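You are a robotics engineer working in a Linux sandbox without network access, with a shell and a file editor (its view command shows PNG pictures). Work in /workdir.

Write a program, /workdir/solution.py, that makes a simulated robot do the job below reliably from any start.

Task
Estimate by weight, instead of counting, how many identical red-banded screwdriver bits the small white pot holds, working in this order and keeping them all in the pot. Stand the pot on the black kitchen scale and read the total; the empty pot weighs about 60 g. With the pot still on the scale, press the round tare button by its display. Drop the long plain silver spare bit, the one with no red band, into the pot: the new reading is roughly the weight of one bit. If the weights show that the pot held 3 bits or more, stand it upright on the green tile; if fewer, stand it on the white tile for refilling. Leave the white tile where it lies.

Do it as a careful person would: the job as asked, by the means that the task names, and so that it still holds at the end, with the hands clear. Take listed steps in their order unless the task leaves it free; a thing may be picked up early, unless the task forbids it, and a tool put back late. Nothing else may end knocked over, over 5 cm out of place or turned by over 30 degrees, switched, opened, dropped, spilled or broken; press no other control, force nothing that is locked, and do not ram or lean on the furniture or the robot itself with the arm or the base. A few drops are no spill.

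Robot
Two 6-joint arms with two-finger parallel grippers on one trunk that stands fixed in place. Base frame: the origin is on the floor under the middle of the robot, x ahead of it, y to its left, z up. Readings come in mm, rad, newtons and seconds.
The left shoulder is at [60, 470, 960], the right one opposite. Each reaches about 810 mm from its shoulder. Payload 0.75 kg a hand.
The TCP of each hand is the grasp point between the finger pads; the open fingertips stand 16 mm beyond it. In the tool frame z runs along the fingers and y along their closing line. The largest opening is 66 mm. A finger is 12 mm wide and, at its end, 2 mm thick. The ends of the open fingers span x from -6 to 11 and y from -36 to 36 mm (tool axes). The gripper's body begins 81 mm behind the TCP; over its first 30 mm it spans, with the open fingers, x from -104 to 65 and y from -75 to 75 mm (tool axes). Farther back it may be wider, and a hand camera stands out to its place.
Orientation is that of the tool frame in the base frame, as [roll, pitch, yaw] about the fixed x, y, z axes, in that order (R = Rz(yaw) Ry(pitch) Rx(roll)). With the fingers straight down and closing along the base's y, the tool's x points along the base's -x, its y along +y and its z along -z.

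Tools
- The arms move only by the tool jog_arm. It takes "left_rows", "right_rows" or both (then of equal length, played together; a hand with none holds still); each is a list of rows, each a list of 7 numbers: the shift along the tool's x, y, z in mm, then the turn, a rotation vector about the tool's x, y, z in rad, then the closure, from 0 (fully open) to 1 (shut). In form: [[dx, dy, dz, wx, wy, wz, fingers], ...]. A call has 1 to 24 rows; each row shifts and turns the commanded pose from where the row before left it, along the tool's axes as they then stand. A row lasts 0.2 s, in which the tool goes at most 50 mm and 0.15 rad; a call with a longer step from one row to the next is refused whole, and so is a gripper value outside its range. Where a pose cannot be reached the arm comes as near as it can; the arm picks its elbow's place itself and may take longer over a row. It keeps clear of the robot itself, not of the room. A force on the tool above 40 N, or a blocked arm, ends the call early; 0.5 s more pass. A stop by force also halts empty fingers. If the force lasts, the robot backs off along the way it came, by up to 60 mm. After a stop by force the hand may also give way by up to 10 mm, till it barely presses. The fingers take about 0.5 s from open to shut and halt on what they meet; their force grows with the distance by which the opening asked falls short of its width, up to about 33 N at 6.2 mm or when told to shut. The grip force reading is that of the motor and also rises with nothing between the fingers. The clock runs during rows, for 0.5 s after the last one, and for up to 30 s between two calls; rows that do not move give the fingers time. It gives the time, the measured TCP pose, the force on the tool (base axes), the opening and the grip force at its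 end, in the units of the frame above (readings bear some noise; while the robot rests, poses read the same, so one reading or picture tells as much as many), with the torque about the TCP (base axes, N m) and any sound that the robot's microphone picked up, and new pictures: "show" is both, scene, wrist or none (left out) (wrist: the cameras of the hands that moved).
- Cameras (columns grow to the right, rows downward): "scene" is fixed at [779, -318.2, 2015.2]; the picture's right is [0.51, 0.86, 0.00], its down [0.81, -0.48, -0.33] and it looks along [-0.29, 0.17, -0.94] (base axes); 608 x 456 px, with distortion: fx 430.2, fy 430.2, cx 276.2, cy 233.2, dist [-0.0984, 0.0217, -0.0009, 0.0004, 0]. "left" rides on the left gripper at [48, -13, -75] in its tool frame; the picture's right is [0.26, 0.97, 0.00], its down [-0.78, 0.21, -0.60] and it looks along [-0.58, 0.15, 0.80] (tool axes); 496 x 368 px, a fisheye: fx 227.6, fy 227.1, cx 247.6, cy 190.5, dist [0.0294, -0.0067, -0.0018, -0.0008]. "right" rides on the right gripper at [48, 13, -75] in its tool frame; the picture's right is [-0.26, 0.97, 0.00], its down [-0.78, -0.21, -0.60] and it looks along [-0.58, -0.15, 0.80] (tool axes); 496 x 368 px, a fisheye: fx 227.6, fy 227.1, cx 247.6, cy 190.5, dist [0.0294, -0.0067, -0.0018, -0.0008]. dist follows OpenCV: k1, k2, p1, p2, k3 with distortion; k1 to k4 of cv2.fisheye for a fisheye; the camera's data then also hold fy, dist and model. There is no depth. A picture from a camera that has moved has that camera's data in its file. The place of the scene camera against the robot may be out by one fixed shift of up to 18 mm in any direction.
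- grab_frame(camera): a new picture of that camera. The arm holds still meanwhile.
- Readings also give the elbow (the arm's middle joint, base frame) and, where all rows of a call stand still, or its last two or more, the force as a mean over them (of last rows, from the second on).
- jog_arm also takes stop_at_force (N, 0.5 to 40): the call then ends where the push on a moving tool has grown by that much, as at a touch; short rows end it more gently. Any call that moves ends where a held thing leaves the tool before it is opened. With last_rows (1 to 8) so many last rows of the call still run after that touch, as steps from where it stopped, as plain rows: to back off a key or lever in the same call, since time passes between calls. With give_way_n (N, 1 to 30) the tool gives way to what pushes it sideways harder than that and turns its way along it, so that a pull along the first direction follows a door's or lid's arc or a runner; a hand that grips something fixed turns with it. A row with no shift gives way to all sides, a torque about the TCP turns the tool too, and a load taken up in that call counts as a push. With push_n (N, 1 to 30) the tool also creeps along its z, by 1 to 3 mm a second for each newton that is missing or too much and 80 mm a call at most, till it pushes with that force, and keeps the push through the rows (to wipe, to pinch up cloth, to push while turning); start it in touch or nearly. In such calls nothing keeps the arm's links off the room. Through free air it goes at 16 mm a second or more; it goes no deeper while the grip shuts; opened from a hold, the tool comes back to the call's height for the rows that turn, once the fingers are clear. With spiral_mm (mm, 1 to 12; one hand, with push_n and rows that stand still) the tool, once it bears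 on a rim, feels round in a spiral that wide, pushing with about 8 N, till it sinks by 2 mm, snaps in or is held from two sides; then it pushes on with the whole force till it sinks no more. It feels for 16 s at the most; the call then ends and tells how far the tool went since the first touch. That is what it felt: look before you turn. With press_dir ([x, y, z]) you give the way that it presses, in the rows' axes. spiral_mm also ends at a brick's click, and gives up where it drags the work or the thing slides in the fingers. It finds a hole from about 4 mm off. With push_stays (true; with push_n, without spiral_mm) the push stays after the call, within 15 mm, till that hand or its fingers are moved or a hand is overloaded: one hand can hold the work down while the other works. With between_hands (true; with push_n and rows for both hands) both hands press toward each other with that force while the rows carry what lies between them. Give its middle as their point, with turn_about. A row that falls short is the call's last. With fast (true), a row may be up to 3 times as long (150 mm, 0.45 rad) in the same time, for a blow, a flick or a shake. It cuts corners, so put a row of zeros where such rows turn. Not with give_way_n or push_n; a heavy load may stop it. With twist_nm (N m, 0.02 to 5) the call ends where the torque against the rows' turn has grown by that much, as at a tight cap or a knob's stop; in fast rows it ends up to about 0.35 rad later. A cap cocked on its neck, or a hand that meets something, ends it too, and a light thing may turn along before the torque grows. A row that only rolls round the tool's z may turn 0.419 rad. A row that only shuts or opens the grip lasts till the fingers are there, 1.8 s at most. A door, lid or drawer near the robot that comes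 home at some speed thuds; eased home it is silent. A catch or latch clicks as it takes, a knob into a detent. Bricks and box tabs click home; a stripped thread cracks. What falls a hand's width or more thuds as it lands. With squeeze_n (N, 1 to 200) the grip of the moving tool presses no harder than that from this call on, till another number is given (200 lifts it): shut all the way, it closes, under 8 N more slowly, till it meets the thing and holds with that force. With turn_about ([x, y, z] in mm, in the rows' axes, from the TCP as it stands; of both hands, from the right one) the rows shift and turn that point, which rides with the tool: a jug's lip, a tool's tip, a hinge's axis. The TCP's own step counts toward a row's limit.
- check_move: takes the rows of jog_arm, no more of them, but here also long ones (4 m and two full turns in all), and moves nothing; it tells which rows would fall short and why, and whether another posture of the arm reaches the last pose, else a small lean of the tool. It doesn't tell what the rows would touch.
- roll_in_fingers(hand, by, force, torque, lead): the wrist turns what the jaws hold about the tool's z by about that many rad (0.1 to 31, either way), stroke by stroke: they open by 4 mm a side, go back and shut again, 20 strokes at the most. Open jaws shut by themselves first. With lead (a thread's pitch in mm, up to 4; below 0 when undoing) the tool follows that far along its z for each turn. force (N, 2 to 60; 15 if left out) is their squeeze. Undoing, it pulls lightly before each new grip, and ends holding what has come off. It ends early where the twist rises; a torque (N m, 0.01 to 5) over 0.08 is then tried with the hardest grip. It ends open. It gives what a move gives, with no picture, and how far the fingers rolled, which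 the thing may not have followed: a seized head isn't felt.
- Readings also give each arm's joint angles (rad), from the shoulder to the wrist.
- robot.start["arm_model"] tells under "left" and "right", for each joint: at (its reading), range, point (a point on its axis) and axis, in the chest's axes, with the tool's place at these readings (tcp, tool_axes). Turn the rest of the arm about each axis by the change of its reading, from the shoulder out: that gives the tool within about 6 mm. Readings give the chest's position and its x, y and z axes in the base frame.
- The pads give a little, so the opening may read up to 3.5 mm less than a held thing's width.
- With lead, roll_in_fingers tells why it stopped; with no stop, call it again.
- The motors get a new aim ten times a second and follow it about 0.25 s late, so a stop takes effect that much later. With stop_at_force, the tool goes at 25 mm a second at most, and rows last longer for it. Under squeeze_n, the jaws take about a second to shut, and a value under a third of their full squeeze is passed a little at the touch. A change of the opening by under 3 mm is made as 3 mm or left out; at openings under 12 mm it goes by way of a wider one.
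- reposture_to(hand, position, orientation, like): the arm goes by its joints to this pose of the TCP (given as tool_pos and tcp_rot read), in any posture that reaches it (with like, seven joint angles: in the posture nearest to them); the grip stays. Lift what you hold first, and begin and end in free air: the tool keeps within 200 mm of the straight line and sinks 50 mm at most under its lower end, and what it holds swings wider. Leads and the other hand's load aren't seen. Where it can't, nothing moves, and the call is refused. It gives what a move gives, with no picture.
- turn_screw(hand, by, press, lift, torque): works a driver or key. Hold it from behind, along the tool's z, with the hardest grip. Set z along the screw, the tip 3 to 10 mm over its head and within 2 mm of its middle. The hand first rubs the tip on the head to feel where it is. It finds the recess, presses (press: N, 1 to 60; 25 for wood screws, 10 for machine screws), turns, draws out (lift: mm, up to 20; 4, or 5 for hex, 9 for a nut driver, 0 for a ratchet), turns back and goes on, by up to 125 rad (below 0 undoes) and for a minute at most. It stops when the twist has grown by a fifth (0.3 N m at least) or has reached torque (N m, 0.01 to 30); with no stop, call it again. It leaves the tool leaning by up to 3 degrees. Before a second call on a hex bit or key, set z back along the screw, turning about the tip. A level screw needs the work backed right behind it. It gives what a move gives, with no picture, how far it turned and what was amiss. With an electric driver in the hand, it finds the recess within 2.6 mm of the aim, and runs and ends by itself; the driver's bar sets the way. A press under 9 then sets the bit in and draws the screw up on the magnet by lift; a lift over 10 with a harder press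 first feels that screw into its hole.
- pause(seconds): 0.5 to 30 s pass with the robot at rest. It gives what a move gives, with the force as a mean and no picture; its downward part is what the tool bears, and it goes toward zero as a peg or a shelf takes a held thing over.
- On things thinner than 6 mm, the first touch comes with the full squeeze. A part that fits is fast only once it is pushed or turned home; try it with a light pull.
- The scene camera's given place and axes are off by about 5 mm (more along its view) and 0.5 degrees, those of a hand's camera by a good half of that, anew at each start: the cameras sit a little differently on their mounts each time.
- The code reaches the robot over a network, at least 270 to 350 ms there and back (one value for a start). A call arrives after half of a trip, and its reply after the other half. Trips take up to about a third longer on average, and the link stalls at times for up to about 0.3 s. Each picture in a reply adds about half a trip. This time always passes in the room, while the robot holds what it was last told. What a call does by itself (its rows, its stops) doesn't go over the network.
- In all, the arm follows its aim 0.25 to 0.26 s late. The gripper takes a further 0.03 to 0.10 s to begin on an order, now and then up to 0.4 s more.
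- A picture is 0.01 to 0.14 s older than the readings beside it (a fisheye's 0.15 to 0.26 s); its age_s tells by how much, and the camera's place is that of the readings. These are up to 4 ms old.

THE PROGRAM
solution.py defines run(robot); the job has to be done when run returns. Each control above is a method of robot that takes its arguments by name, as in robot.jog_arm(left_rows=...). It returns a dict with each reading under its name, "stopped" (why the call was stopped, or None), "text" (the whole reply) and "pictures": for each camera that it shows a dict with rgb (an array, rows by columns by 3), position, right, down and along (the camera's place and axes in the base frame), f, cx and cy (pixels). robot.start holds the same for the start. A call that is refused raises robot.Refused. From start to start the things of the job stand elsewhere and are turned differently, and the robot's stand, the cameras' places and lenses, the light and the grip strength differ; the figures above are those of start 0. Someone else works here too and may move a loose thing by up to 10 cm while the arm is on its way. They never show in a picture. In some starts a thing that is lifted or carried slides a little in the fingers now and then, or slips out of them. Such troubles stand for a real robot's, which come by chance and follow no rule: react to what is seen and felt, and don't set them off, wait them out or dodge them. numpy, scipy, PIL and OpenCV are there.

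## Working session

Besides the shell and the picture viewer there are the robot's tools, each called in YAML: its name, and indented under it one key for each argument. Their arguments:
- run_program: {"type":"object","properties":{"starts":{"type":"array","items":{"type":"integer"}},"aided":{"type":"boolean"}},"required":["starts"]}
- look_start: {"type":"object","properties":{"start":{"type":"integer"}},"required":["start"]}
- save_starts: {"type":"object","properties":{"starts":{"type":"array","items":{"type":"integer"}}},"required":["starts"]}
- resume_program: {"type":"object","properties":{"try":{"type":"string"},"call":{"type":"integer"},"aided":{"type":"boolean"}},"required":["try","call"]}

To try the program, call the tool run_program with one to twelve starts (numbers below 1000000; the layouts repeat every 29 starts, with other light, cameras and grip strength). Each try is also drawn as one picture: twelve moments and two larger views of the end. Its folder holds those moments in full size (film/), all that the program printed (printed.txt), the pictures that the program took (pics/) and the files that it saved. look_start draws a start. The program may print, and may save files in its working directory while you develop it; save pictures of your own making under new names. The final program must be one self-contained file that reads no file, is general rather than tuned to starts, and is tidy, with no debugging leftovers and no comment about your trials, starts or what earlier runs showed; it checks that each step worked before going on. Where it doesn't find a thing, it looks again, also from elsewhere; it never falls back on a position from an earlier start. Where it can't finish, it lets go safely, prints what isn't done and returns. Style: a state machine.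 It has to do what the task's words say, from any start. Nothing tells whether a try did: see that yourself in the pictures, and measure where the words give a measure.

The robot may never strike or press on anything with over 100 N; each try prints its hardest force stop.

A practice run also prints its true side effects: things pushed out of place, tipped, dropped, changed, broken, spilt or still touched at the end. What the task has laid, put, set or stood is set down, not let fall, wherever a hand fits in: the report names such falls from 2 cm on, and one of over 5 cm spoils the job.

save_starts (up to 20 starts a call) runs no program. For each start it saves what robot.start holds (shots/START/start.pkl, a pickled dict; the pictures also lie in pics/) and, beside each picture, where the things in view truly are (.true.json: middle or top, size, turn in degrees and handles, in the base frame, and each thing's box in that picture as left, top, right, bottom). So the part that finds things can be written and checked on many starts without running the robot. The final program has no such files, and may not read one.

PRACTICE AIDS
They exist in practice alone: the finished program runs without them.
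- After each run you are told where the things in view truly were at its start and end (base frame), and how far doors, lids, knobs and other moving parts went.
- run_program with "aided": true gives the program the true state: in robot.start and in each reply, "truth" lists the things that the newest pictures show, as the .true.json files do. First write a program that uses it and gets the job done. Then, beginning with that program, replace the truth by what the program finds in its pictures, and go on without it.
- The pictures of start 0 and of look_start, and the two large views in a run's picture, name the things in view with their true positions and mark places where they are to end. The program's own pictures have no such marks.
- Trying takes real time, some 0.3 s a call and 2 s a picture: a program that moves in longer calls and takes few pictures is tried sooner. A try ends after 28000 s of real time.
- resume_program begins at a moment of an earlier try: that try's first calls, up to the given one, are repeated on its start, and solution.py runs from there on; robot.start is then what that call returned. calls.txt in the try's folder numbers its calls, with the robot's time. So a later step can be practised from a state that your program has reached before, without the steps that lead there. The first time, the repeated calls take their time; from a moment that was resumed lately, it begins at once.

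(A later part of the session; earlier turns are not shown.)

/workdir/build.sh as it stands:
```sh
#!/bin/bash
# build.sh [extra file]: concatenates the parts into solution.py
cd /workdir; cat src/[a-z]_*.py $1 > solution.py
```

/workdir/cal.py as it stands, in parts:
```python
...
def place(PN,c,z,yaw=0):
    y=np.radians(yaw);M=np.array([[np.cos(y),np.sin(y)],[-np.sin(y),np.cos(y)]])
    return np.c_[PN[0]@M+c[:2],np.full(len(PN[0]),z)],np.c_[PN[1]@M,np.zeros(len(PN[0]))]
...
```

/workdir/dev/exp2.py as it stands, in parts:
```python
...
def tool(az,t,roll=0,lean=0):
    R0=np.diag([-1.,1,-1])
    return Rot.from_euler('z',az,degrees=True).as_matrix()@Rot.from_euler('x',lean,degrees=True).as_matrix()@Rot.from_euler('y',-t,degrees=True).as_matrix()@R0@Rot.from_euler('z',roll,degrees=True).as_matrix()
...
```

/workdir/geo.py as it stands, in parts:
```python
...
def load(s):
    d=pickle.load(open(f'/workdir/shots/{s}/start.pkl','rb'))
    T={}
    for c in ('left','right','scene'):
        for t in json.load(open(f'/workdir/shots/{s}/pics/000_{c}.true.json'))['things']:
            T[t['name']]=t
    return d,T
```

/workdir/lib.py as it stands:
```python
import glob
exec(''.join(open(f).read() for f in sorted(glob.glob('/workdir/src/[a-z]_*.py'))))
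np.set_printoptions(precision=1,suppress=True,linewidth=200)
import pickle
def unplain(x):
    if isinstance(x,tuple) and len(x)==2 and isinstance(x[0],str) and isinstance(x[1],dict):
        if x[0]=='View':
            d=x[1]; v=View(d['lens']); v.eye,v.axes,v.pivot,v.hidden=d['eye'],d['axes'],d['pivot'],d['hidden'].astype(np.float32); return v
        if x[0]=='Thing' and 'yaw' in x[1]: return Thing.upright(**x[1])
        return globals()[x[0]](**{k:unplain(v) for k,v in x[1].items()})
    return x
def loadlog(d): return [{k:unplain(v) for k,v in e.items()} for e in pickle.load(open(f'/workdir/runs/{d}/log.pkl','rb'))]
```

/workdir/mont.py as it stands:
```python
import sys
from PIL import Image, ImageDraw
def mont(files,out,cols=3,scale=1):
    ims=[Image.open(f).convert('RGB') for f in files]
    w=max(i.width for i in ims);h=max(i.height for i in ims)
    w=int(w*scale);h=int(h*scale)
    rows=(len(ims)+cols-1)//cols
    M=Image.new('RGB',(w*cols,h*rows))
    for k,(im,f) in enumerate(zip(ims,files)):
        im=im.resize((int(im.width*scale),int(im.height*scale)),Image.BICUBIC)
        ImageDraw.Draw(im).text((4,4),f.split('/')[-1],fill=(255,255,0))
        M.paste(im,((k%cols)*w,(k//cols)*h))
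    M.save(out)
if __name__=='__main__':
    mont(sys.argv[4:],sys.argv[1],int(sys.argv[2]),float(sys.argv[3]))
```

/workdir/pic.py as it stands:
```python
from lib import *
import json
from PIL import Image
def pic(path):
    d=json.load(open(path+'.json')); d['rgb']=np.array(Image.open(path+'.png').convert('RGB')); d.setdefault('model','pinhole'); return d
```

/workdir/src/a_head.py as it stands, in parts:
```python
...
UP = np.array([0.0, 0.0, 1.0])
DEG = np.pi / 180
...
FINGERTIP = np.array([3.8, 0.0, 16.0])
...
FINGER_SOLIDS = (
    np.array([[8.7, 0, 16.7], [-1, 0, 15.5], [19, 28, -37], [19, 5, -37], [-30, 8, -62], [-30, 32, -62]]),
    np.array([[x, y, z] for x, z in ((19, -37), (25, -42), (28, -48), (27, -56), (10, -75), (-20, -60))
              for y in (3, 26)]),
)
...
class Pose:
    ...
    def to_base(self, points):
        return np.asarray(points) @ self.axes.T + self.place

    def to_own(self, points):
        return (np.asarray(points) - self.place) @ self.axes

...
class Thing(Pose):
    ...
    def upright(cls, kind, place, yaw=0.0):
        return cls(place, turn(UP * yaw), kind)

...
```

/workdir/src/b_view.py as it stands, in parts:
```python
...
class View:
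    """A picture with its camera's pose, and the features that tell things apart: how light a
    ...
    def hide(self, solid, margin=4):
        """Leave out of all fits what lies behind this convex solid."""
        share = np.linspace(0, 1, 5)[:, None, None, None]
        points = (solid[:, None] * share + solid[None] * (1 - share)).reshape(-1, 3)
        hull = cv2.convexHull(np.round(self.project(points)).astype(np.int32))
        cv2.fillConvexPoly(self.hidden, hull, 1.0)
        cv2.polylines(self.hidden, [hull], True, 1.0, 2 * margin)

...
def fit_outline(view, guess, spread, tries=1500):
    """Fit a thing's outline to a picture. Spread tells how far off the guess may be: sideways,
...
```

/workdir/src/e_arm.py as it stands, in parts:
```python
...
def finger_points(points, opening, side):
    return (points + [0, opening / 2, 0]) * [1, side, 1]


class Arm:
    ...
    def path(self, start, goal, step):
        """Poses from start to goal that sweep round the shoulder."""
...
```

run_program:
  starts: [39623,536]
  aided: true

```text
start 39623: the program ran to its end; ended at 289 s after 149 calls; force stops 0; side effects: none; picture: runs/049_start39623/film.png
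truly, at the start (base frame, mm): glue pot middle [681.0, -244.0, 885.0], turned 2.0 degrees; kitchen scale pan top [620.0, -98.0, 878.0], turned 180.0 degrees; kitchen scale tare button middle [565.0, 6.0, 879.0], slid to -0.0 (shut 0.0, open 2.0); long driver bit middle [522.0, -278.0, 863.0], turned 26.0 degrees; green subway tile middle [665.0, 279.0, 864.0], turned 59.0 degrees; white subway tile middle [621.0, -547.0, 864.0], turned 156.0 degrees; kitchen scale middle [620.0, -80.0, 869.0], turned 180.0 degrees
truly, at the end (base frame, mm): glue pot middle [667.0, 279.0, 893.0], turned 59.0 degrees; kitchen scale pan top [620.0, -98.0, 878.0], turned 180.0 degrees; kitchen scale tare button middle [565.0, 6.0, 879.0], slid to -0.0 (shut 0.0, open 2.0); long driver bit middle [665.0, 285.0, 876.0], turned 61.0 degrees; green subway tile middle [665.0, 279.0, 864.0], turned 59.0 degrees; white subway tile middle [621.0, -547.0, 864.0], turned 156.0 degrees; patched panel middle [620.0, 530.0, 869.0], turned -90.0 degrees
truly, parts that move: kitchen scale tare button slides from 0 (shut) to 2 (open) mm: -0 at the start, -0 to 2 on the way, -0 at the end; trim bench middle drawer slides from 0 (shut) to 360 (open) mm: 0 at the start, 0 to 0 on the way, 0 at the end; trim bench right drawer slides from 0 (shut) to 360 (open) mm: 0 at the start, 0 to 0 on the way, 0 at the end; trim bench left drawer slides from 0 (shut) to 360 (open) mm: 0 at the start, 0 to 0 on the way, 0 at the end
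[80] The pot with its bits weighs 126 g.
[183] One bit weighs 11 g, so the pot held about 6 bits.
[272] Setback while trying to stand the pot on its tile: the pot is not where it was expected.
[282] The pot stands on the green tile.
[289] Done.

start 536: the program ran to its end; ended at 277 s after 140 calls; force stops 0; side effects: none; picture: runs/049_start536/film.png
truly, at the start (base frame, mm): glue pot middle [600.0, -240.0, 885.0], turned -90.0 degrees; kitchen scale pan top [620.0, -88.0, 878.0], turned 180.0 degrees; kitchen scale tare button middle [565.0, 16.0, 879.0], slid to -0.0 (shut 0.0, open 2.0); long driver bit middle [521.0, -313.0, 863.0], turned 160.0 degrees; green subway tile middle [575.0, 271.0, 864.0], turned -132.0 degrees; white subway tile middle [698.0, -397.0, 864.0], turned -106.0 degrees; driver bit middle [589.0, -235.0, 873.0], turned -90.0 degrees; driver bit middle [600.0, -235.0, 873.0], turned -90.0 degrees; driver bit middle [611.0, -236.0, 873.0], turned -90.0 degrees; kitchen scale middle [620.0, -70.0, 869.0], turned 180.0 degrees
truly, at the end (base frame, mm): glue pot middle [578.0, 271.0, 893.0], turned -51.0 degrees; kitchen scale pan top [620.0, -88.0, 878.0], turned 180.0 degrees; kitchen scale tare button middle [565.0, 16.0, 879.0], slid to -0.0 (shut 0.0, open 2.0); long driver bit middle [572.0, 266.0, 887.0], turned -143.0 degrees; green subway tile middle [575.0, 271.0, 864.0], turned -132.0 degrees; white subway tile middle [698.0, -397.0, 864.0], turned -106.0 degrees; patched panel middle [620.0, 530.0, 869.0], turned -90.0 degrees
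truly, parts that move: kitchen scale tare button slides from 0 (shut) to 2 (open) mm: -0 at the start, -0 to 2 on the way, -0 at the end; trim bench middle drawer slides from 0 (shut) to 360 (open) mm: 0 at the start, 0 to 0 on the way, 0 at the end; trim bench right drawer slides from 0 (shut) to 360 (open) mm: 0 at the start, 0 to 0 on the way, 0 at the end; trim bench left drawer slides from 0 (shut) to 360 (open) mm: 0 at the start, 0 to 0 on the way, 0 at the end
[82] The pot with its bits weighs 126 g.
[182] One bit weighs 11 g, so the pot held about 6 bits.
[271] The pot stands on the green tile.
[277] Done.
```

```bash
cd /workdir && ./build.sh && awk 'length>120{print FNR": "length}' solution.py; python -c "import solution"; cp solution.py /tmp/v3.py; cp -r src /tmp/src_v3
```

```text
(no output)
```

run_program:
  starts: [49783,50799,51815,52831,53847,54863,55879,56895,57911,58927,59943,60959]

```text
start 49783: the program ran to its end; ended at 206 s after 108 calls; force stops 0; side effects: none; picture: runs/050_start49783/film.png
truly, at the start (base frame, mm): glue pot middle [580.0, -207.0, 885.0], turned 149.0 degrees; kitchen scale pan top [620.0, -48.0, 878.0], turned -180.0 degrees; kitchen scale tare button middle [565.0, 56.0, 879.0], slid to -0.0 (shut 0.0, open 2.0); long driver bit middle [556.0, -362.0, 863.0], turned 151.0 degrees; green subway tile middle [665.0, 163.0, 864.0], turned -16.0 degrees; white subway tile middle [607.0, -559.0, 864.0], turned 148.0 degrees; driver bit middle [578.0, -219.0, 873.0], turned 149.0 degrees; driver bit middle [584.0, -209.0, 873.0], turned 149.0 degrees; driver bit middle [590.0, -200.0, 873.0], turned 149.0 degrees; kitchen scale middle [620.0, -30.0, 869.0], turned -180.0 degrees
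truly, at the end (base frame, mm): glue pot middle [663.0, 170.0, 893.0], turned -176.0 degrees; kitchen scale pan top [620.0, -48.0, 878.0], turned 180.0 degrees; kitchen scale tare button middle [565.0, 56.0, 879.0], slid to -0.0 (shut 0.0, open 2.0); long driver bit middle [660.0, 174.0, 887.0], turned -80.0 degrees; green subway tile middle [665.0, 163.0, 864.0], turned -16.0 degrees; white subway tile middle [607.0, -559.0, 864.0], turned 148.0 degrees; patched panel middle [620.0, 480.0, 869.0], turned -90.0 degrees
truly, parts that move: kitchen scale tare button slides from 0 (shut) to 2 (open) mm: -0 at the start, -0 to 2 on the way, -0 at the end; trim bench middle drawer slides from 0 (shut) to 360 (open) mm: 0 at the start, 0 to 0 on the way, 0 at the end; trim bench right drawer slides from 0 (shut) to 360 (open) mm: 0 at the start, 0 to 0 on the way, 0 at the end; trim bench left drawer slides from 0 (shut) to 360 (open) mm: 0 at the start, 0 to 0 on the way, 0 at the end
The pot with its bits weighs 126 g.
One bit weighs 11 g, so the pot held about 6 bits.
The pot stands on the green tile.
Done.

start 50799: the program ran to its end; ended at 293 s after 154 calls; force stops 0; side effects: none; picture: runs/050_start50799/film.png
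truly, at the start (base frame, mm): glue pot middle [635.0, -289.0, 885.0], turned -147.0 degrees; kitchen scale pan top [620.0, -80.0, 878.0], turned -180.0 degrees; kitchen scale tare button middle [565.0, 24.0, 879.0], slid to -0.0 (shut 0.0, open 2.0); long driver bit middle [536.0, -330.0, 863.0], turned 69.0 degrees; green subway tile middle [539.0, 170.0, 864.0], turned -84.0 degrees; white subway tile middle [627.0, -443.0, 864.0], turned -157.0 degrees; driver bit middle [633.0, -277.0, 873.0], turned -147.0 degrees; driver bit middle [639.0, -287.0, 873.0], turned -147.0 degrees; driver bit middle [645.0, -296.0, 873.0], turned -147.0 degrees; kitchen scale middle [620.0, -62.0, 869.0], turned -180.0 degrees
truly, at the end (base frame, mm): glue pot middle [536.0, 169.0, 893.0], turned -107.0 degrees; kitchen scale pan top [620.0, -80.0, 878.0], turned 180.0 degrees; kitchen scale tare button middle [565.0, 24.0, 879.0], slid to -0.0 (shut 0.0, open 2.0); long driver bit middle [528.0, 167.0, 875.0], turned 73.0 degrees; green subway tile middle [539.0, 170.0, 864.0], turned -84.0 degrees; white subway tile middle [627.0, -443.0, 864.0], turned -157.0 degrees; patched panel middle [620.0, 430.0, 869.0], turned -90.0 degrees
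truly, parts that move: kitchen scale tare button slides from 0 (shut) to 2 (open) mm: -0 at the start, -0 to 2 on the way, -0 at the end; trim bench middle drawer slides from 0 (shut) to 360 (open) mm: 0 at the start, 0 to 0 on the way, 0 at the end; trim bench right drawer slides from 0 (shut) to 360 (open) mm: 0 at the start, 0 to 0 on the way, 0 at the end; trim bench left drawer slides from 0 (shut) to 360 (open) mm: 0 at the start, 0 to 0 on the way, 0 at the end
The pot with its bits weighs 126 g.
One bit weighs 11 g, so the pot held about 6 bits.
Setback while trying to stand the pot on its tile: the right arm was stopped in row 4 (right hand): the held thing left the tool; the commanded pose is now the measured one.
The pot stands on the green tile.
Done.

start 51815: the program ran to its end; ended at 303 s after 162 calls; force stops 0; side effects: bit tipped; picture: runs/050_start51815/film.png
truly, at the start (base frame, mm): glue pot middle [605.0, -217.0, 885.0], turned -177.0 degrees; kitchen scale pan top [620.0, -47.0, 878.0], turned 180.0 degrees; kitchen scale tare button middle [565.0, 57.0, 879.0], slid to -0.0 (shut 0.0, open 2.0); long driver bit middle [575.0, -331.0, 863.0], turned -115.0 degrees; green subway tile middle [658.0, 184.0, 864.0], turned 176.0 degrees; white subway tile middle [614.0, -469.0, 864.0], turned -7.0 degrees; kitchen scale middle [620.0, -29.0, 869.0], turned 180.0 degrees
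truly, at the end (base frame, mm): glue pot middle [659.0, 181.0, 893.0], turned -146.0 degrees; kitchen scale pan top [620.0, -47.0, 878.0], turned 180.0 degrees; kitchen scale tare button middle [565.0, 57.0, 879.0], slid to -0.0 (shut 0.0, open 2.0); long driver bit middle [658.0, 193.0, 875.0], turned -167.0 degrees; green subway tile middle [658.0, 184.0, 864.0], turned 176.0 degrees; white subway tile middle [614.0, -469.0, 864.0], turned -7.0 degrees; patched panel middle [620.0, 630.0, 869.0], turned -90.0 degrees
truly, parts that move: kitchen scale tare button slides from 0 (shut) to 2 (open) mm: -0 at the start, -0 to 2 on the way, -0 at the end; trim bench middle drawer slides from 0 (shut) to 360 (open) mm: 0 at the start, 0 to 0 on the way, 0 at the end; trim bench right drawer slides from 0 (shut) to 360 (open) mm: 0 at the start, 0 to 0 on the way, 0 at the end
Setback while trying to stand the pot on the scale: the pot is sliding out of the fingers.
The pot with its bits weighs 126 g.
One bit weighs 11 g, so the pot held about 6 bits.
The pot stands on the green tile.
Done.

start 52831: the program ran to its end; ended at 255 s after 134 calls; force stops 0; side effects: none; picture: runs/050_start52831/film.png
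truly, at the start (base frame, mm): glue pot middle [617.0, -355.0, 885.0], turned 36.0 degrees; kitchen scale pan top [620.0, -138.0, 878.0], turned 180.0 degrees; kitchen scale tare button middle [565.0, -34.0, 879.0], slid to -0.0 (shut 0.0, open 2.0); long driver bit middle [516.0, -395.0, 863.0], turned -102.0 degrees; green subway tile middle [657.0, 188.0, 864.0], turned -178.0 degrees; white subway tile middle [654.0, -510.0, 864.0], turned 119.0 degrees; driver bit middle [607.0, -349.0, 873.0], turned 36.0 degrees; driver bit middle [613.0, -358.0, 873.0], turned 36.0 degrees; driver bit middle [620.0, -367.0, 873.0], turned 36.0 degrees; kitchen scale middle [620.0, -120.0, 869.0], turned 180.0 degrees
truly, at the end (base frame, mm): glue pot middle [660.0, 187.0, 893.0], turned 85.0 degrees; kitchen scale pan top [620.0, -138.0, 878.0], turned 180.0 degrees; kitchen scale tare button middle [565.0, -34.0, 879.0], slid to -0.0 (shut 0.0, open 2.0); long driver bit middle [666.0, 190.0, 875.0], turned -94.0 degrees; green subway tile middle [657.0, 188.0, 864.0], turned -178.0 degrees; white subway tile middle [654.0, -510.0, 864.0], turned 119.0 degrees; patched panel middle [620.0, 530.0, 869.0], turned -90.0 degrees
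truly, parts that move: kitchen scale tare button slides from 0 (shut) to 2 (open) mm: -0 at the start, -0 to 2 on the way, -0 at the end; trim bench middle drawer slides from 0 (shut) to 360 (open) mm: 0 at the start, 0 to 0 on the way, 0 at the end; trim bench right drawer slides from 0 (shut) to 360 (open) mm: 0 at the start, 0 to 0 on the way, 0 at the end; trim bench left drawer slides from 0 (shut) to 360 (open) mm: 0 at the start, 0 to 0 on the way, 0 at the end
The pot with its bits weighs 126 g.
Setback while trying to drop the spare bit into the pot: the bit is not where it was expected.
One bit weighs 11 g, so the pot held about 6 bits.
The pot stands on the green tile.
Done.

start 53847: the program ran to its end; ended at 217 s after 125 calls; force stops 0; side effects: none; picture: runs/050_start53847/film.png
truly, at the start (base frame, mm): glue pot middle [653.0, -329.0, 885.0], turned -17.0 degrees; kitchen scale pan top [620.0, -160.0, 878.0], turned 180.0 degrees; long driver bit middle [568.0, -426.0, 863.0], turned 23.0 degrees; green subway tile middle [589.0, 204.0, 864.0], turned -52.0 degrees; white subway tile middle [723.0, -604.0, 864.0], turned -89.0 degrees; patched panel middle [620.0, 480.0, 869.0], turned -90.0 degrees
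truly, at the end (base frame, mm): glue pot middle [591.0, 201.0, 893.0], turned 24.0 degrees; kitchen scale pan top [620.0, -160.0, 878.0], turned 180.0 degrees; long driver bit middle [597.0, 198.0, 887.0], turned 41.0 degrees; green subway tile middle [589.0, 204.0, 864.0], turned -52.0 degrees; white subway tile middle [723.0, -604.0, 864.0], turned -89.0 degrees; patched panel middle [620.0, 480.0, 869.0], turned -90.0 degrees
truly, parts that move: trim bench middle drawer slides from 0 (shut) to 360 (open) mm: 0 at the start, 0 to 0 on the way, 0 at the end; kitchen scale tare button slides from 0 (shut) to 2 (open) mm: -0 at the start, -0 to 2 on the way, -0 at the end; trim bench right drawer slides from 0 (shut) to 360 (open) mm: 0 at the start, 0 to 0 on the way, 0 at the end; trim bench left drawer slides from 0 (shut) to 360 (open) mm: 0 at the start, 0 to 0 on the way, 0 at the end
The pot with its bits weighs 126 g.
One bit weighs 11 g, so the pot held about 6 bits.
The pot stands on the green tile.
Done.

start 54863: the program ran to its end; ended at 241 s after 136 calls; force stops 0; side effects: none; picture: runs/050_start54863/film.png
truly, at the start (base frame, mm): glue pot middle [619.0, -381.0, 885.0], turned -90.0 degrees; kitchen scale pan top [620.0, -204.0, 878.0], turned 180.0 degrees; kitchen scale tare button middle [565.0, -100.0, 879.0], slid to -0.0 (shut 0.0, open 2.0); long driver bit middle [538.0, -460.0, 863.0], turned -123.0 degrees; green subway tile middle [611.0, 193.0, 864.0], turned -169.0 degrees; white subway tile middle [670.0, -530.0, 864.0], turned -33.0 degrees; patched panel middle [620.0, 480.0, 869.0], turned -90.0 degrees; driver bit middle [608.0, -377.0, 873.0], turned -90.0 degrees; driver bit middle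 [619.0, -377.0, 873.0], turned -90.0 degrees; driver bit middle [630.0, -377.0, 873.0], turned -90.0 degrees; kitchen scale middle [620.0, -186.0, 869.0], turned 180.0 degrees
truly, at the end (base frame, mm): glue pot middle [614.0, 191.0, 893.0], turned -30.0 degrees; kitchen scale pan top [620.0, -204.0, 878.0], turned 180.0 degrees; kitchen scale tare button middle [565.0, -100.0, 879.0], slid to -0.0 (shut 0.0, open 2.0); long driver bit middle [630.0, 198.0, 880.0], turned -65.0 degrees; green subway tile middle [611.0, 193.0, 864.0], turned -169.0 degrees; white subway tile middle [670.0, -530.0, 864.0], turned -33.0 degrees; patched panel middle [620.0, 480.0, 869.0], turned -90.0 degrees
truly, parts that move: kitchen scale tare button slides from 0 (shut) to 2 (open) mm: -0 at the start, -0 to 2 on the way, -0 at the end; trim bench middle drawer slides from 0 (shut) to 360 (open) mm: 0 at the start, 0 to 0 on the way, 0 at the end; trim bench right drawer slides from 0 (shut) to 360 (open) mm: 0 at the start, 0 to 0 on the way, 0 at the end; trim bench left drawer slides from 0 (shut) to 360 (open) mm: 0 at the start, 0 to 0 on the way, 0 at the end
The pot with its bits weighs 126 g.
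One bit weighs 11 g, so the pot held about 6 bits.
The pot stands on the green tile.
Done.

start 55879: the program ran to its end; ended at 279 s after 142 calls; force stops 0; side effects: none; picture: runs/050_start55879/film.png
truly, at the start (base frame, mm): glue pot middle [658.0, -293.0, 885.0], turned -123.0 degrees; kitchen scale pan top [620.0, -74.0, 878.0], turned -180.0 degrees; kitchen scale tare button middle [565.0, 30.0, 879.0], slid to -0.0 (shut 0.0, open 2.0); long driver bit middle [540.0, -340.0, 863.0], turned -78.0 degrees; green subway tile middle [602.0, 209.0, 864.0], turned -174.0 degrees; white subway tile middle [611.0, -599.0, 864.0], turned -111.0 degrees; kitchen scale middle [620.0, -56.0, 869.0], turned -180.0 degrees
truly, at the end (base frame, mm): glue pot middle [603.0, 206.0, 893.0], turned -83.0 degrees; kitchen scale pan top [620.0, -74.0, 878.0], turned 180.0 degrees; kitchen scale tare button middle [565.0, 30.0, 879.0], slid to -0.0 (shut 0.0, open 2.0); long driver bit middle [611.0, 211.0, 881.0], turned 147.0 degrees; green subway tile middle [602.0, 209.0, 864.0], turned -174.0 degrees; white subway tile middle [611.0, -599.0, 864.0], turned -111.0 degrees; patched panel middle [620.0, 430.0, 869.0], turned -90.0 degrees
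truly, parts that move: kitchen scale tare button slides from 0 (shut) to 2 (open) mm: -0 at the start, -0 to 2 on the way, -0 at the end; trim bench middle drawer slides from 0 (shut) to 360 (open) mm: 0 at the start, 0 to 0 on the way, 0 at the end; trim bench right drawer slides from 0 (shut) to 360 (open) mm: 0 at the start, 0 to 0 on the way, 0 at the end; trim bench left drawer slides from 0 (shut) to 360 (open) mm: 0 at the start, 0 to 0 on the way, 0 at the end
The pot with its bits weighs 126 g.
One bit weighs 11 g, so the pot held about 6 bits.
The pot stands on the green tile.
Done.

start 56895: the program ran to its end; ended at 319 s after 170 calls; force stops 0; side effects: none; picture: runs/050_start56895/film.png
truly, at the start (base frame, mm): glue pot middle [725.0, -239.0, 885.0], turned 76.0 degrees; kitchen scale pan top [620.0, -81.0, 878.0], turned 180.0 degrees; kitchen scale tare button middle [565.0, 23.0, 879.0], slid to -0.0 (shut 0.0, open 2.0); long driver bit middle [593.0, -293.0, 863.0], turned -134.0 degrees; green subway tile middle [685.0, 153.0, 864.0], turned -1.0 degrees; white subway tile middle [562.0, -403.0, 864.0], turned -178.0 degrees; kitchen scale middle [620.0, -63.0, 869.0], turned 180.0 degrees
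truly, at the end (base frame, mm): glue pot middle [686.0, 159.0, 893.0], turned 136.0 degrees; kitchen scale pan top [620.0, -81.0, 878.0], turned 180.0 degrees; kitchen scale tare button middle [565.0, 23.0, 879.0], slid to -0.0 (shut 0.0, open 2.0); long driver bit middle [681.0, 166.0, 881.0], turned -110.0 degrees; green subway tile middle [685.0, 153.0, 864.0], turned -1.0 degrees; white subway tile middle [562.0, -403.0, 864.0], turned -178.0 degrees; patched panel middle [620.0, 430.0, 869.0], turned -90.0 degrees
truly, parts that move: kitchen scale tare button slides from 0 (shut) to 2 (open) mm: -0 at the start, -0 to 2 on the way, -0 at the end; trim bench middle drawer slides from 0 (shut) to 360 (open) mm: 0 at the start, 0 to 0 on the way, 0 at the end; trim bench right drawer slides from 0 (shut) to 360 (open) mm: 0 at the start, 0 to 0 on the way, 0 at the end; trim bench left drawer slides from 0 (shut) to 360 (open) mm: 0 at the start, 0 to 0 on the way, 0 at the end
Setback while trying to stand the pot on the scale: the pot is sliding out of the fingers.
The pot with its bits weighs 126 g.
One bit weighs 11 g, so the pot held about 6 bits.
The pot stands on the green tile.
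Done.

start 57911: the program ran to its end; ended at 224 s after 126 calls; force stops 0; side effects: none; picture: runs/050_start57911/film.png
truly, at the start (base frame, mm): glue pot middle [646.0, -300.0, 885.0], turned -76.0 degrees; kitchen scale pan top [620.0, -146.0, 878.0], turned 180.0 degrees; kitchen scale tare button middle [565.0, -42.0, 879.0], slid to -0.0 (shut 0.0, open 2.0); long driver bit middle [521.0, -320.0, 863.0], turned -24.0 degrees; green subway tile middle [536.0, 248.0, 864.0], turned 95.0 degrees; white subway tile middle [596.0, -530.0, 864.0], turned -30.0 degrees
truly, at the end (base frame, mm): glue pot middle [538.0, 246.0, 893.0], turned -37.0 degrees; kitchen scale pan top [620.0, -146.0, 878.0], turned 180.0 degrees; kitchen scale tare button middle [565.0, -42.0, 879.0], slid to -0.0 (shut 0.0, open 2.0); long driver bit middle [533.0, 243.0, 882.0], turned 56.0 degrees; green subway tile middle [536.0, 248.0, 864.0], turned 95.0 degrees; white subway tile middle [596.0, -530.0, 864.0], turned -30.0 degrees; patched panel middle [620.0, 530.0, 869.0], turned -90.0 degrees; driver bit middle [536.0, 257.0, 875.0], turned -38.0 degrees; driver bit middle [543.0, 261.0, 875.0], turned -38.0 degrees; driver bit middle [527.0, 246.0, 876.0], turned -39.0 degrees; driver bit middle [533.0, 250.0, 875.0], turned -38.0 degrees
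truly, parts that move: kitchen scale tare button slides from 0 (shut) to 2 (open) mm: -0 at the start, -0 to 2 on the way, -0 at the end; trim bench middle drawer slides from 0 (shut) to 360 (open) mm: 0 at the start, 0 to 0 on the way, 0 at the end; trim bench right drawer slides from 0 (shut) to 360 (open) mm: 0 at the start, 0 to 0 on the way, 0 at the end; trim bench left drawer slides from 0 (shut) to 360 (open) mm: 0 at the start, 0 to 0 on the way, 0 at the end
The pot with its bits weighs 126 g.
One bit weighs 11 g, so the pot held about 6 bits.
The pot stands on the green tile.
Done.

start 58927: the program ran to its end; ended at 252 s after 134 calls; force stops 0; side effects: none; picture: runs/050_start58927/film.png
truly, at the start (base frame, mm): glue pot middle [694.0, -270.0, 885.0], turned -29.0 degrees; kitchen scale pan top [620.0, -74.0, 878.0], turned -180.0 degrees; kitchen scale tare button middle [565.0, 30.0, 879.0], slid to -0.0 (shut 0.0, open 2.0); long driver bit middle [574.0, -315.0, 863.0], turned -86.0 degrees; green subway tile middle [621.0, 153.0, 864.0], turned 21.0 degrees; white subway tile middle [613.0, -421.0, 864.0], turned 9.0 degrees; kitchen scale middle [620.0, -56.0, 869.0], turned -180.0 degrees
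truly, at the end (base frame, mm): glue pot middle [622.0, 153.0, 893.0], turned 16.0 degrees; kitchen scale pan top [620.0, -74.0, 878.0], turned 180.0 degrees; kitchen scale tare button middle [565.0, 30.0, 879.0], slid to -0.0 (shut 0.0, open 2.0); long driver bit middle [615.0, 153.0, 887.0], turned -114.0 degrees; green subway tile middle [621.0, 153.0, 864.0], turned 21.0 degrees; white subway tile middle [613.0, -421.0, 864.0], turned 9.0 degrees; patched panel middle [620.0, 430.0, 869.0], turned -90.0 degrees
truly, parts that move: kitchen scale tare button slides from 0 (shut) to 2 (open) mm: -0 at the start, -0 to 2 on the way, -0 at the end; trim bench middle drawer slides from 0 (shut) to 360 (open) mm: 0 at the start, 0 to 0 on the way, 0 at the end; trim bench right drawer slides from 0 (shut) to 360 (open) mm: 0 at the start, 0 to 0 on the way, 0 at the end; trim bench left drawer slides from 0 (shut) to 360 (open) mm: 0 at the start, 0 to 0 on the way, 0 at the end
The pot with its bits weighs 126 g.
One bit weighs 11 g, so the pot held about 6 bits.
The pot stands on the green tile.
Done.

start 59943: the program ran to its end; ended at 303 s after 169 calls; force stops 0; side effects: none; picture: runs/050_start59943/film.png
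truly, at the start (base frame, mm): glue pot middle [608.0, -70.0, 885.0], turned -51.0 degrees; kitchen scale pan top [620.0, 115.0, 878.0], turned 180.0 degrees; kitchen scale tare button middle [565.0, 219.0, 879.0], slid to -0.0 (shut 0.0, open 2.0); long driver bit middle [532.0, -221.0, 863.0], turned 104.0 degrees; green subway tile middle [632.0, 408.0, 864.0], turned 65.0 degrees; white subway tile middle [624.0, -375.0, 864.0], turned -8.0 degrees; kitchen scale middle [620.0, 133.0, 869.0], turned 180.0 degrees; driver bit middle [597.0, -74.0, 873.0], turned -51.0 degrees; driver bit middle [605.0, -67.0, 873.0], turned -51.0 degrees; driver bit middle [614.0, -60.0, 873.0], turned -51.0 degrees
truly, at the end (base frame, mm): glue pot middle [634.0, 408.0, 893.0], turned -6.0 degrees; kitchen scale pan top [620.0, 115.0, 878.0], turned 180.0 degrees; kitchen scale tare button middle [565.0, 219.0, 879.0], slid to -0.0 (shut 0.0, open 2.0); long driver bit middle [642.0, 413.0, 881.0], turned -23.0 degrees; green subway tile middle [632.0, 408.0, 864.0], turned 65.0 degrees; white subway tile middle [624.0, -375.0, 864.0], turned -8.0 degrees; driver bit middle [626.0, 393.0, 881.0], turned -15.0 degrees; driver bit middle [629.0, 409.0, 875.0], turned -13.0 degrees; driver bit middle [627.0, 402.0, 875.0], turned -13.0 degrees; driver bit middle [637.0, 414.0, 875.0], turned -13.0 degrees; driver bit middle [641.0, 421.0, 875.0], turned -13.0 degrees
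truly, parts that move: kitchen scale tare button slides from 0 (shut) to 2 (open) mm: -0 at the start, -0 to 2 on the way, -0 at the end; trim bench middle drawer slides from 0 (shut) to 360 (open) mm: 0 at the start, 0 to 0 on the way, 0 at the end; trim bench right drawer slides from 0 (shut) to 360 (open) mm: 0 at the start, 0 to 0 on the way, 0 at the end; trim bench left drawer slides from 0 (shut) to 360 (open) mm: 0 at the start, 0 to 0 on the way, 0 at the end
The pot with its bits weighs 126 g.
One bit weighs 11 g, so the pot held about 6 bits.
The pot stands on the green tile.
Done.

start 60959: the program ran to its end; ended at 263 s after 141 calls; force stops 0; side effects: none; picture: runs/050_start60959/film.png
truly, at the start (base frame, mm): glue pot middle [607.0, -244.0, 885.0], turned 74.0 degrees; kitchen scale pan top [620.0, -54.0, 878.0], turned 180.0 degrees; kitchen scale tare button middle [565.0, 50.0, 879.0], slid to -0.0 (shut 0.0, open 2.0); long driver bit middle [547.0, -345.0, 863.0], turned -147.0 degrees; green subway tile middle [638.0, 149.0, 864.0], turned -164.0 degrees; white subway tile middle [630.0, -460.0, 864.0], turned -8.0 degrees; driver bit middle [595.0, -245.0, 873.0], turned 74.0 degrees; driver bit middle [606.0, -248.0, 873.0], turned 74.0 degrees; driver bit middle [616.0, -251.0, 873.0], turned 74.0 degrees; kitchen scale middle [620.0, -36.0, 869.0], turned 180.0 degrees
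truly, at the end (base frame, mm): glue pot middle [642.0, 148.0, 893.0], turned 101.0 degrees; kitchen scale pan top [620.0, -54.0, 878.0], turned 180.0 degrees; kitchen scale tare button middle [565.0, 50.0, 879.0], slid to -0.0 (shut 0.0, open 2.0); long driver bit middle [628.0, 136.0, 882.0], turned 131.0 degrees; green subway tile middle [638.0, 149.0, 864.0], turned -164.0 degrees; white subway tile middle [630.0, -460.0, 864.0], turned -8.0 degrees
truly, parts that move: kitchen scale tare button slides from 0 (shut) to 2 (open) mm: -0 at the start, -0 to 2 on the way, -0 at the end; trim bench middle drawer slides from 0 (shut) to 360 (open) mm: 0 at the start, 0 to 0 on the way, 0 at the end; trim bench right drawer slides from 0 (shut) to 360 (open) mm: 0 at the start, 0 to 0 on the way, 0 at the end
The pot with its bits weighs 126 g.
One bit weighs 11 g, so the pot held about 6 bits.
The pot stands on the green tile.
Done.
```

```bash
cd /workdir && P=runs/050_start51815/pics; ls $P | grep png | tr '\n' ' '; head -50 runs/050_start51815/calls.txt | tr '\n' ';'; python mont.py /tmp/m.png 4 0.8 $(ls $P/*.png | grep -v scene | sed -n 4,19p)
```

```text
000_left.png 000_right.png 000_scene.png 003_scene.png 006_right.png 008_right.png 011_right.png 013_right.png 017_right.png 034_right.png 036_right.png 039_right.png 041_right.png 045_right.png 047_right.png 048_right.png 061_right.png 062_right.png 067_left.png 070_left.png 073_left.png 075_left.png 078_left.png 089_left.png 091_left.png 094_left.png 099_right.png 101_right.png 104_right.png 118_right.png 128_left.png 131_left.png 136_right.png 138_right.png 140_right.png 144_right.png 148_right.png 149_right.png 160_right.png 161_right.png 166_left.png 168_left.png 170_left.png 172_left.png 175_left.png 178_left.png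 179_left.png 190_left.png 191_left.png 1 1.7 s reposture_to;2 4.3 s reposture_to;3 4.6 s grab_frame;4 20.0 s jog_arm;5 20.4 s grab_frame;6 23.6 s jog_arm;7 23.9 s grab_frame;8 26.2 s jog_arm;9 26.5 s grab_frame;10 28.8 s jog_arm;11 29.1 s grab_frame;12 31.2 s jog_arm;13 33.0 s jog_arm;14 33.3 s grab_frame;15 35.6 s jog_arm;16 37.3 s jog_arm;17 38.7 s jog_arm;18 40.1 s jog_arm;19 41.6 s jog_arm;20 43.0 s jog_arm;21 44.4 s jog_arm;22 46.0 s jog_arm;23 47.7 s jog_arm;24 50.1 s jog_arm;25 53.8 s jog_arm;26 57.7 s jog_arm;27 58.0 s grab_frame;28 62.2 s jog_arm;29 62.5 s grab_frame;30 64.8 s jog_arm;31 65.1 s grab_frame;32 67.3 s jog_arm;33 67.7 s grab_frame;34 69.7 s jog_arm;35 71.5 s jog_arm;36 71.8 s grab_frame;37 75.5 s jog_arm;38 75.8 s grab_frame;39 76.5 s grab_frame;40 78.4 s jog_arm;41 79.9 s jog_arm;42 81.3 s jog_arm;43 82.7 s jog_arm;44 84.2 s jog_arm;45 85.6 s jog_arm;46 87.2 s jog_arm;47 89.0 s jog_arm;48 90.8 s jog_arm;49 91.2 s grab_frame;50 91.9 s grab_frame;
```

View /tmp/m.png

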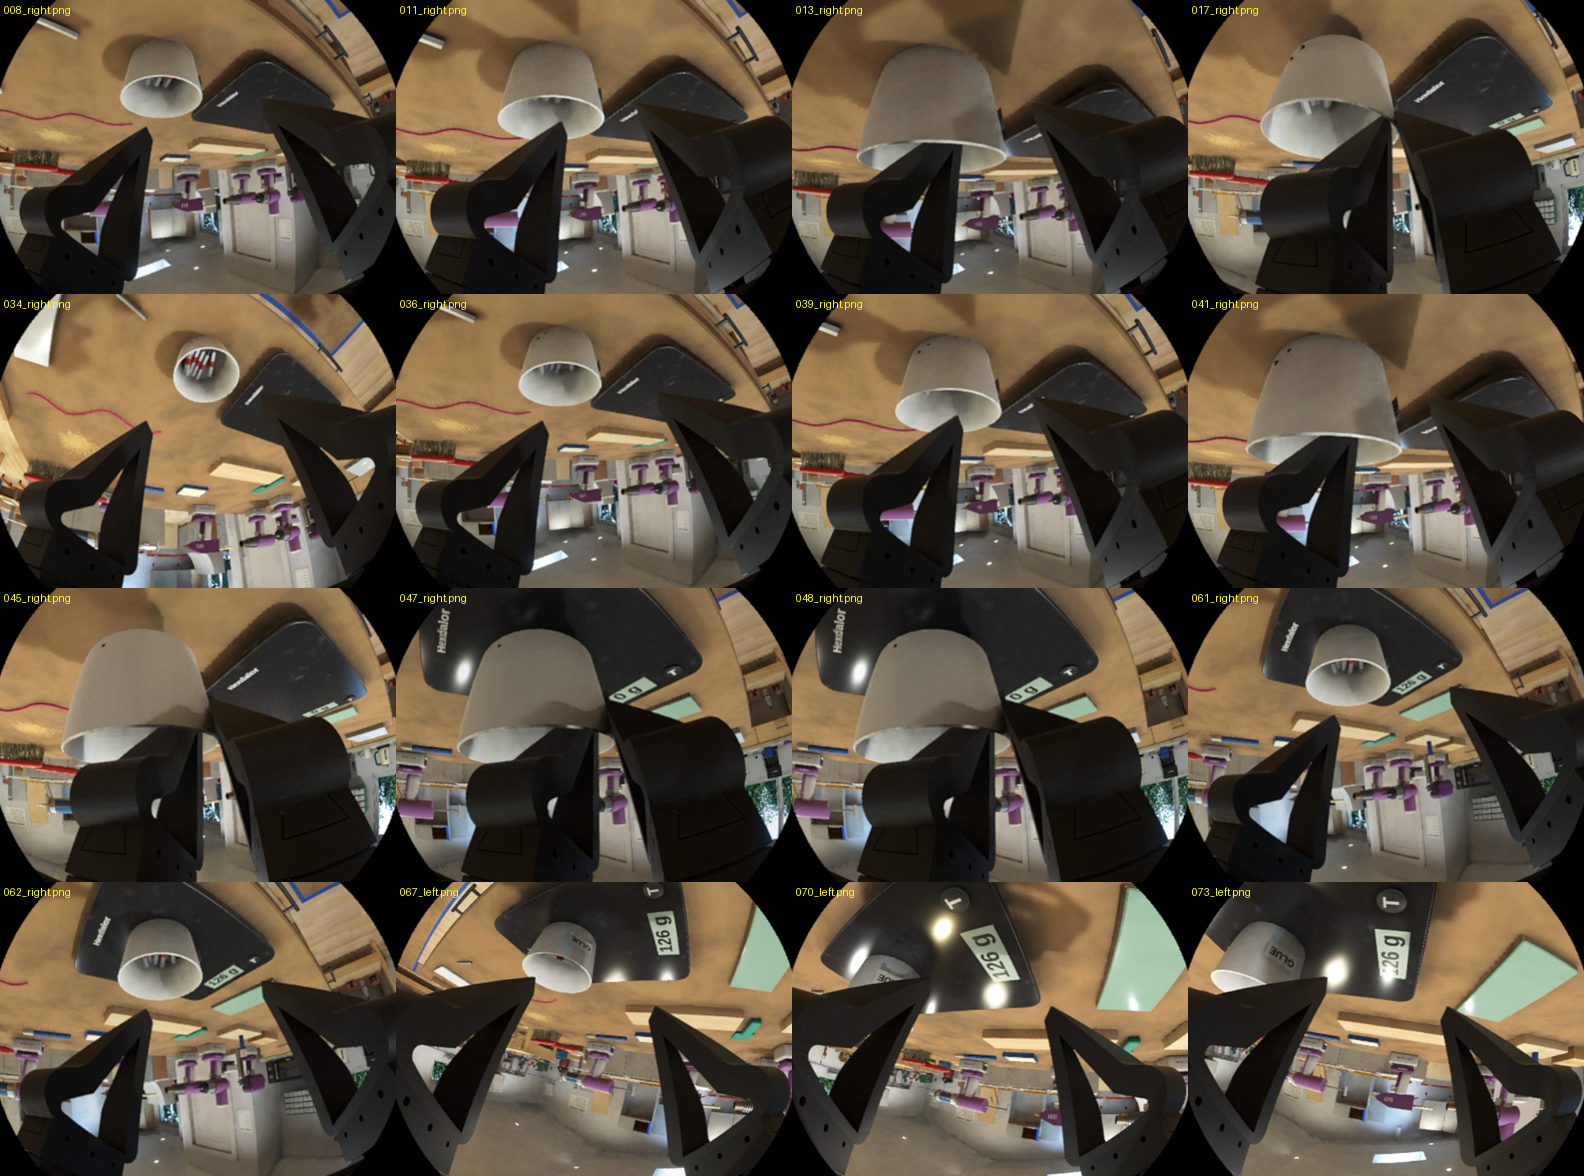

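```bash
cd /workdir && python - <<'E'
from PIL import Image
import glob
P='runs/050_start51815/pics/'
ims=[]
def crop(f,c,r): return Image.open(f).convert('RGB').crop((c[0]-r,c[1]-r,c[0]+r,c[1]+r)).resize((500,500),Image.BICUBIC)
ims.append(crop(P+'034_right.png',(258,95),50))
ims.append(Image.open(P+'118_right.png').convert('RGB').crop((130,0,380,250)).resize((500,500),Image.BICUBIC))
ims.append(Image.open('runs/050_start51815/film.png').convert('RGB').crop((0,600,640,1000)).resize((800,500),Image.BICUBIC))
W=Image.new('RGB',(1800,500)); x=0
for i in ims: W.paste(i,(x,0)); x+=i.width
W.save('/tmp/c.png')
E
cat runs/050_start51815/printed.txt; grep -rl "tipped" runs/*/printed.txt runs/*/*.txt 2>/dev/null | head
```

```text
Setback while trying to stand the pot on the scale: the pot is sliding out of the fingers.
The pot with its bits weighs 126 g.
One bit weighs 11 g, so the pot held about 6 bits.
The pot stands on the green tile.
Done.
```

View /tmp/c.png

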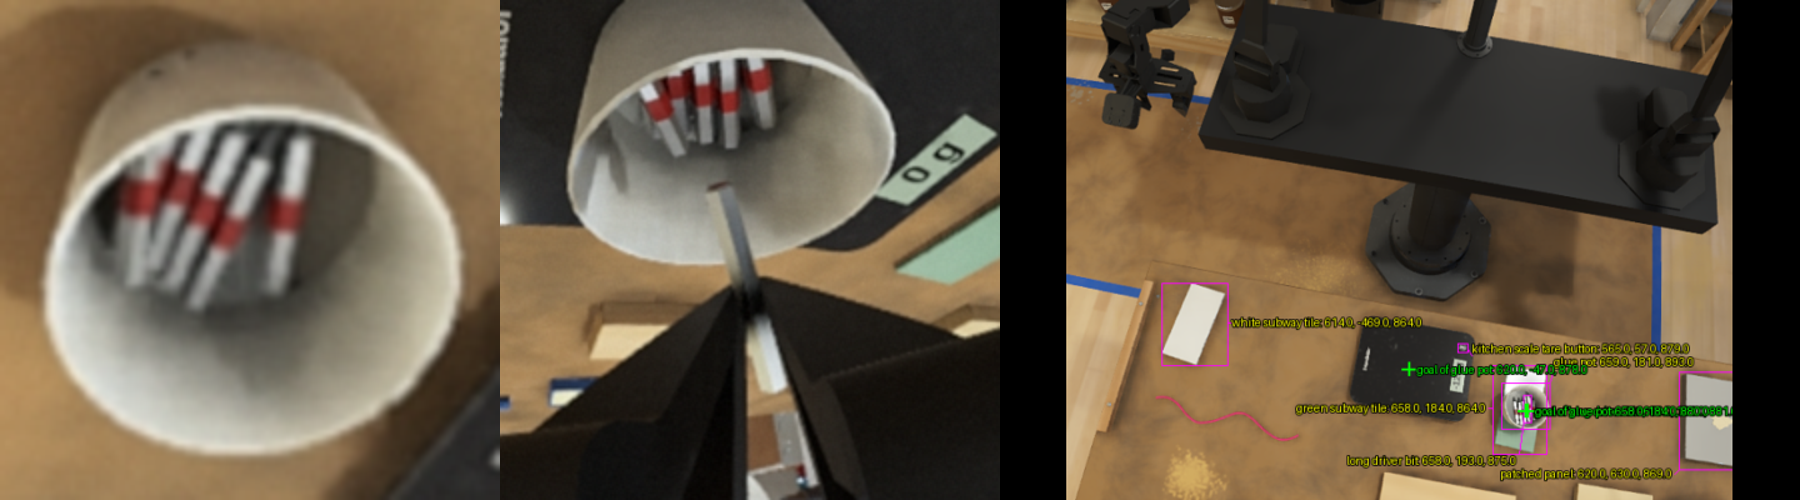

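```bash
cd /workdir && cat > t31.py <<'E'
from pic import *
import sys
def held(path,place):
    p=pic(path); v=View(p); side=1 if 'right' in path else -1
    # tool frame from the camera's nominal mount
    A=np.array([[-0.26*side,0.97,0],[-0.78,-0.21*side,-0.60],[-0.58,-0.15*side,0.80]]); A=Rotation.from_matrix(A).as_matrix()
    ax=v.axes.T@A; tool=Pose(v.eye-ax@[48,13*side,-75],ax); v.pivot=tool.place
    for solid in FINGER_SOLIDS:
        for s in (1,-1): v.hide(tool.to_base(finger_points(solid,4,s)))
    tip=tool.to_base(FINGERTIP); best=None
    for dz in (31,38,45):
        g=Thing.upright('pot',tip-side*ax[:,1]*37-UP*dz)
        f=fit_outline(v,g,(8.,6.,10*DEG,0,0),3000)
        if best is None or f.support>best.support: best=f
    print(path[5:],'sup %.2f'%best.support,'tip in pot',best.thing.to_own(tip),'slant %.0f'%(best.thing.slant/DEG),'axis',best.thing.axes[:,2]*57,'foot z %.0f'%best.thing.place[2],'tilt %.0f'%(tool.slant/DEG))
for a in sys.argv[1:]: held(a,None)
E
ls runs/050_start56895/pics | grep png | head -22 | tr '\n' ' '; echo; P=runs/050_start51815/pics; Q=runs/050_start56895/pics; python t31.py $P/017_right $P/045_right $P/047_right $Q/017_right
cat > t32.py <<'E'
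from lib import *
import glob
R=[]
for d in sorted(glob.glob('runs/0[2-4]*/log.pkl')):
    d=d.split('/')[1]
    if int(d[:3])<24: continue
    L=pickle.load(open(f'runs/{d}/log.pkl','rb'))
    for i,e in enumerate(L):
        if e['tag']=='bring_pot':
            f=unplain(e['fit']); g=unplain(e['guess']); R.append((d,i,e['tilt'],f.support,(f.thing.place-g.place)[2]))
print(len(R),np.percentile([r[2] for r in R if r[2] is not None],[50,90,99]))
for r in R:
    if (r[2] or 0)>7 or r[4]<-4.5: print(r[:3],'%.2f %.1f'%r[3:])
E
python t32.py
```

```text
000_left.png 000_right.png 000_scene.png 003_scene.png 006_right.png 008_right.png 011_right.png 013_right.png 018_right.png 035_right.png 038_right.png 040_right.png 043_right.png 048_right.png 050_right.png 051_right.png 066_right.png 067_right.png 072_left.png 075_left.png 078_left.png 080_left.png 
050_start51815/pics/017_right sup 0.86 tip in pot [-17.   27.2  42.5] slant 8 axis [-3.1 -6.8 56.5] foot z 887 tilt 39
050_start51815/pics/045_right sup 0.83 tip in pot [-9.7 29.2 27.5] slant 2 axis [-1.9 -1.5 56.9] foot z 901 tilt 39
050_start51815/pics/047_right sup 0.82 tip in pot [-15.6  26.4  27.7] slant 2 axis [-0.8 -1.5 57. ] foot z 901 tilt 38
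281 [ 2.   4.  15.2]
('025_start18', 6, 6) 0.97 -19.8
('025_start18', 12, 8) 0.92 -1.9
('025_start19', 7, 1) 0.80 -19.1
('026_start38', 7, 0) 0.86 -16.0
('027_start19', 13, 12) 0.74 -0.1
('027_start19', 20, 13) 0.71 -0.7
('027_start19', 27, 13) 0.63 -0.3
('027_start19', 34, 17) 0.66 -1.5
('027_start19', 41, 14) 0.71 -0.2
('027_start19', 48, 16) 0.64 -0.9
('027_start20', 13, 15) 0.66 0.3
('027_start20', 14, 12) 0.85 -2.3
('027_start26', 13, 10) 0.73 -0.7
('027_start28', 13, 12) 0.60 0.6
('028_start26', 7, 2) 0.93 -15.3
('033_start13207', 28, 2) 0.88 -6.4
('033_start16255', 36, 34) 0.22 9.6
('047_start3', 29, 8) 0.64 -0.9Traceback (most recent call last):
  File "/workdir/t31.py", line 16, in <module>
    for a in sys.argv[1:]: held(a,None)
                           ~~~~^^^^^^^^
  File "/workdir/t31.py", line 4, in held
    p=pic(path); v=View(p); side=1 if 'right' in path else -1
  File "/workdir/pic.py", line 5, in pic
    d=json.load(open(path+'.json')); d['rgb']=np.array(Image.open(path+'.png').convert('RGB')); d.setdefault('model','pinhole'); return d
                ~~~~^^^^^^^^^^^^^^
FileNotFoundError: [Errno 2] No such file or directory: 'runs/050_start56895/pics/017_right.json'
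```

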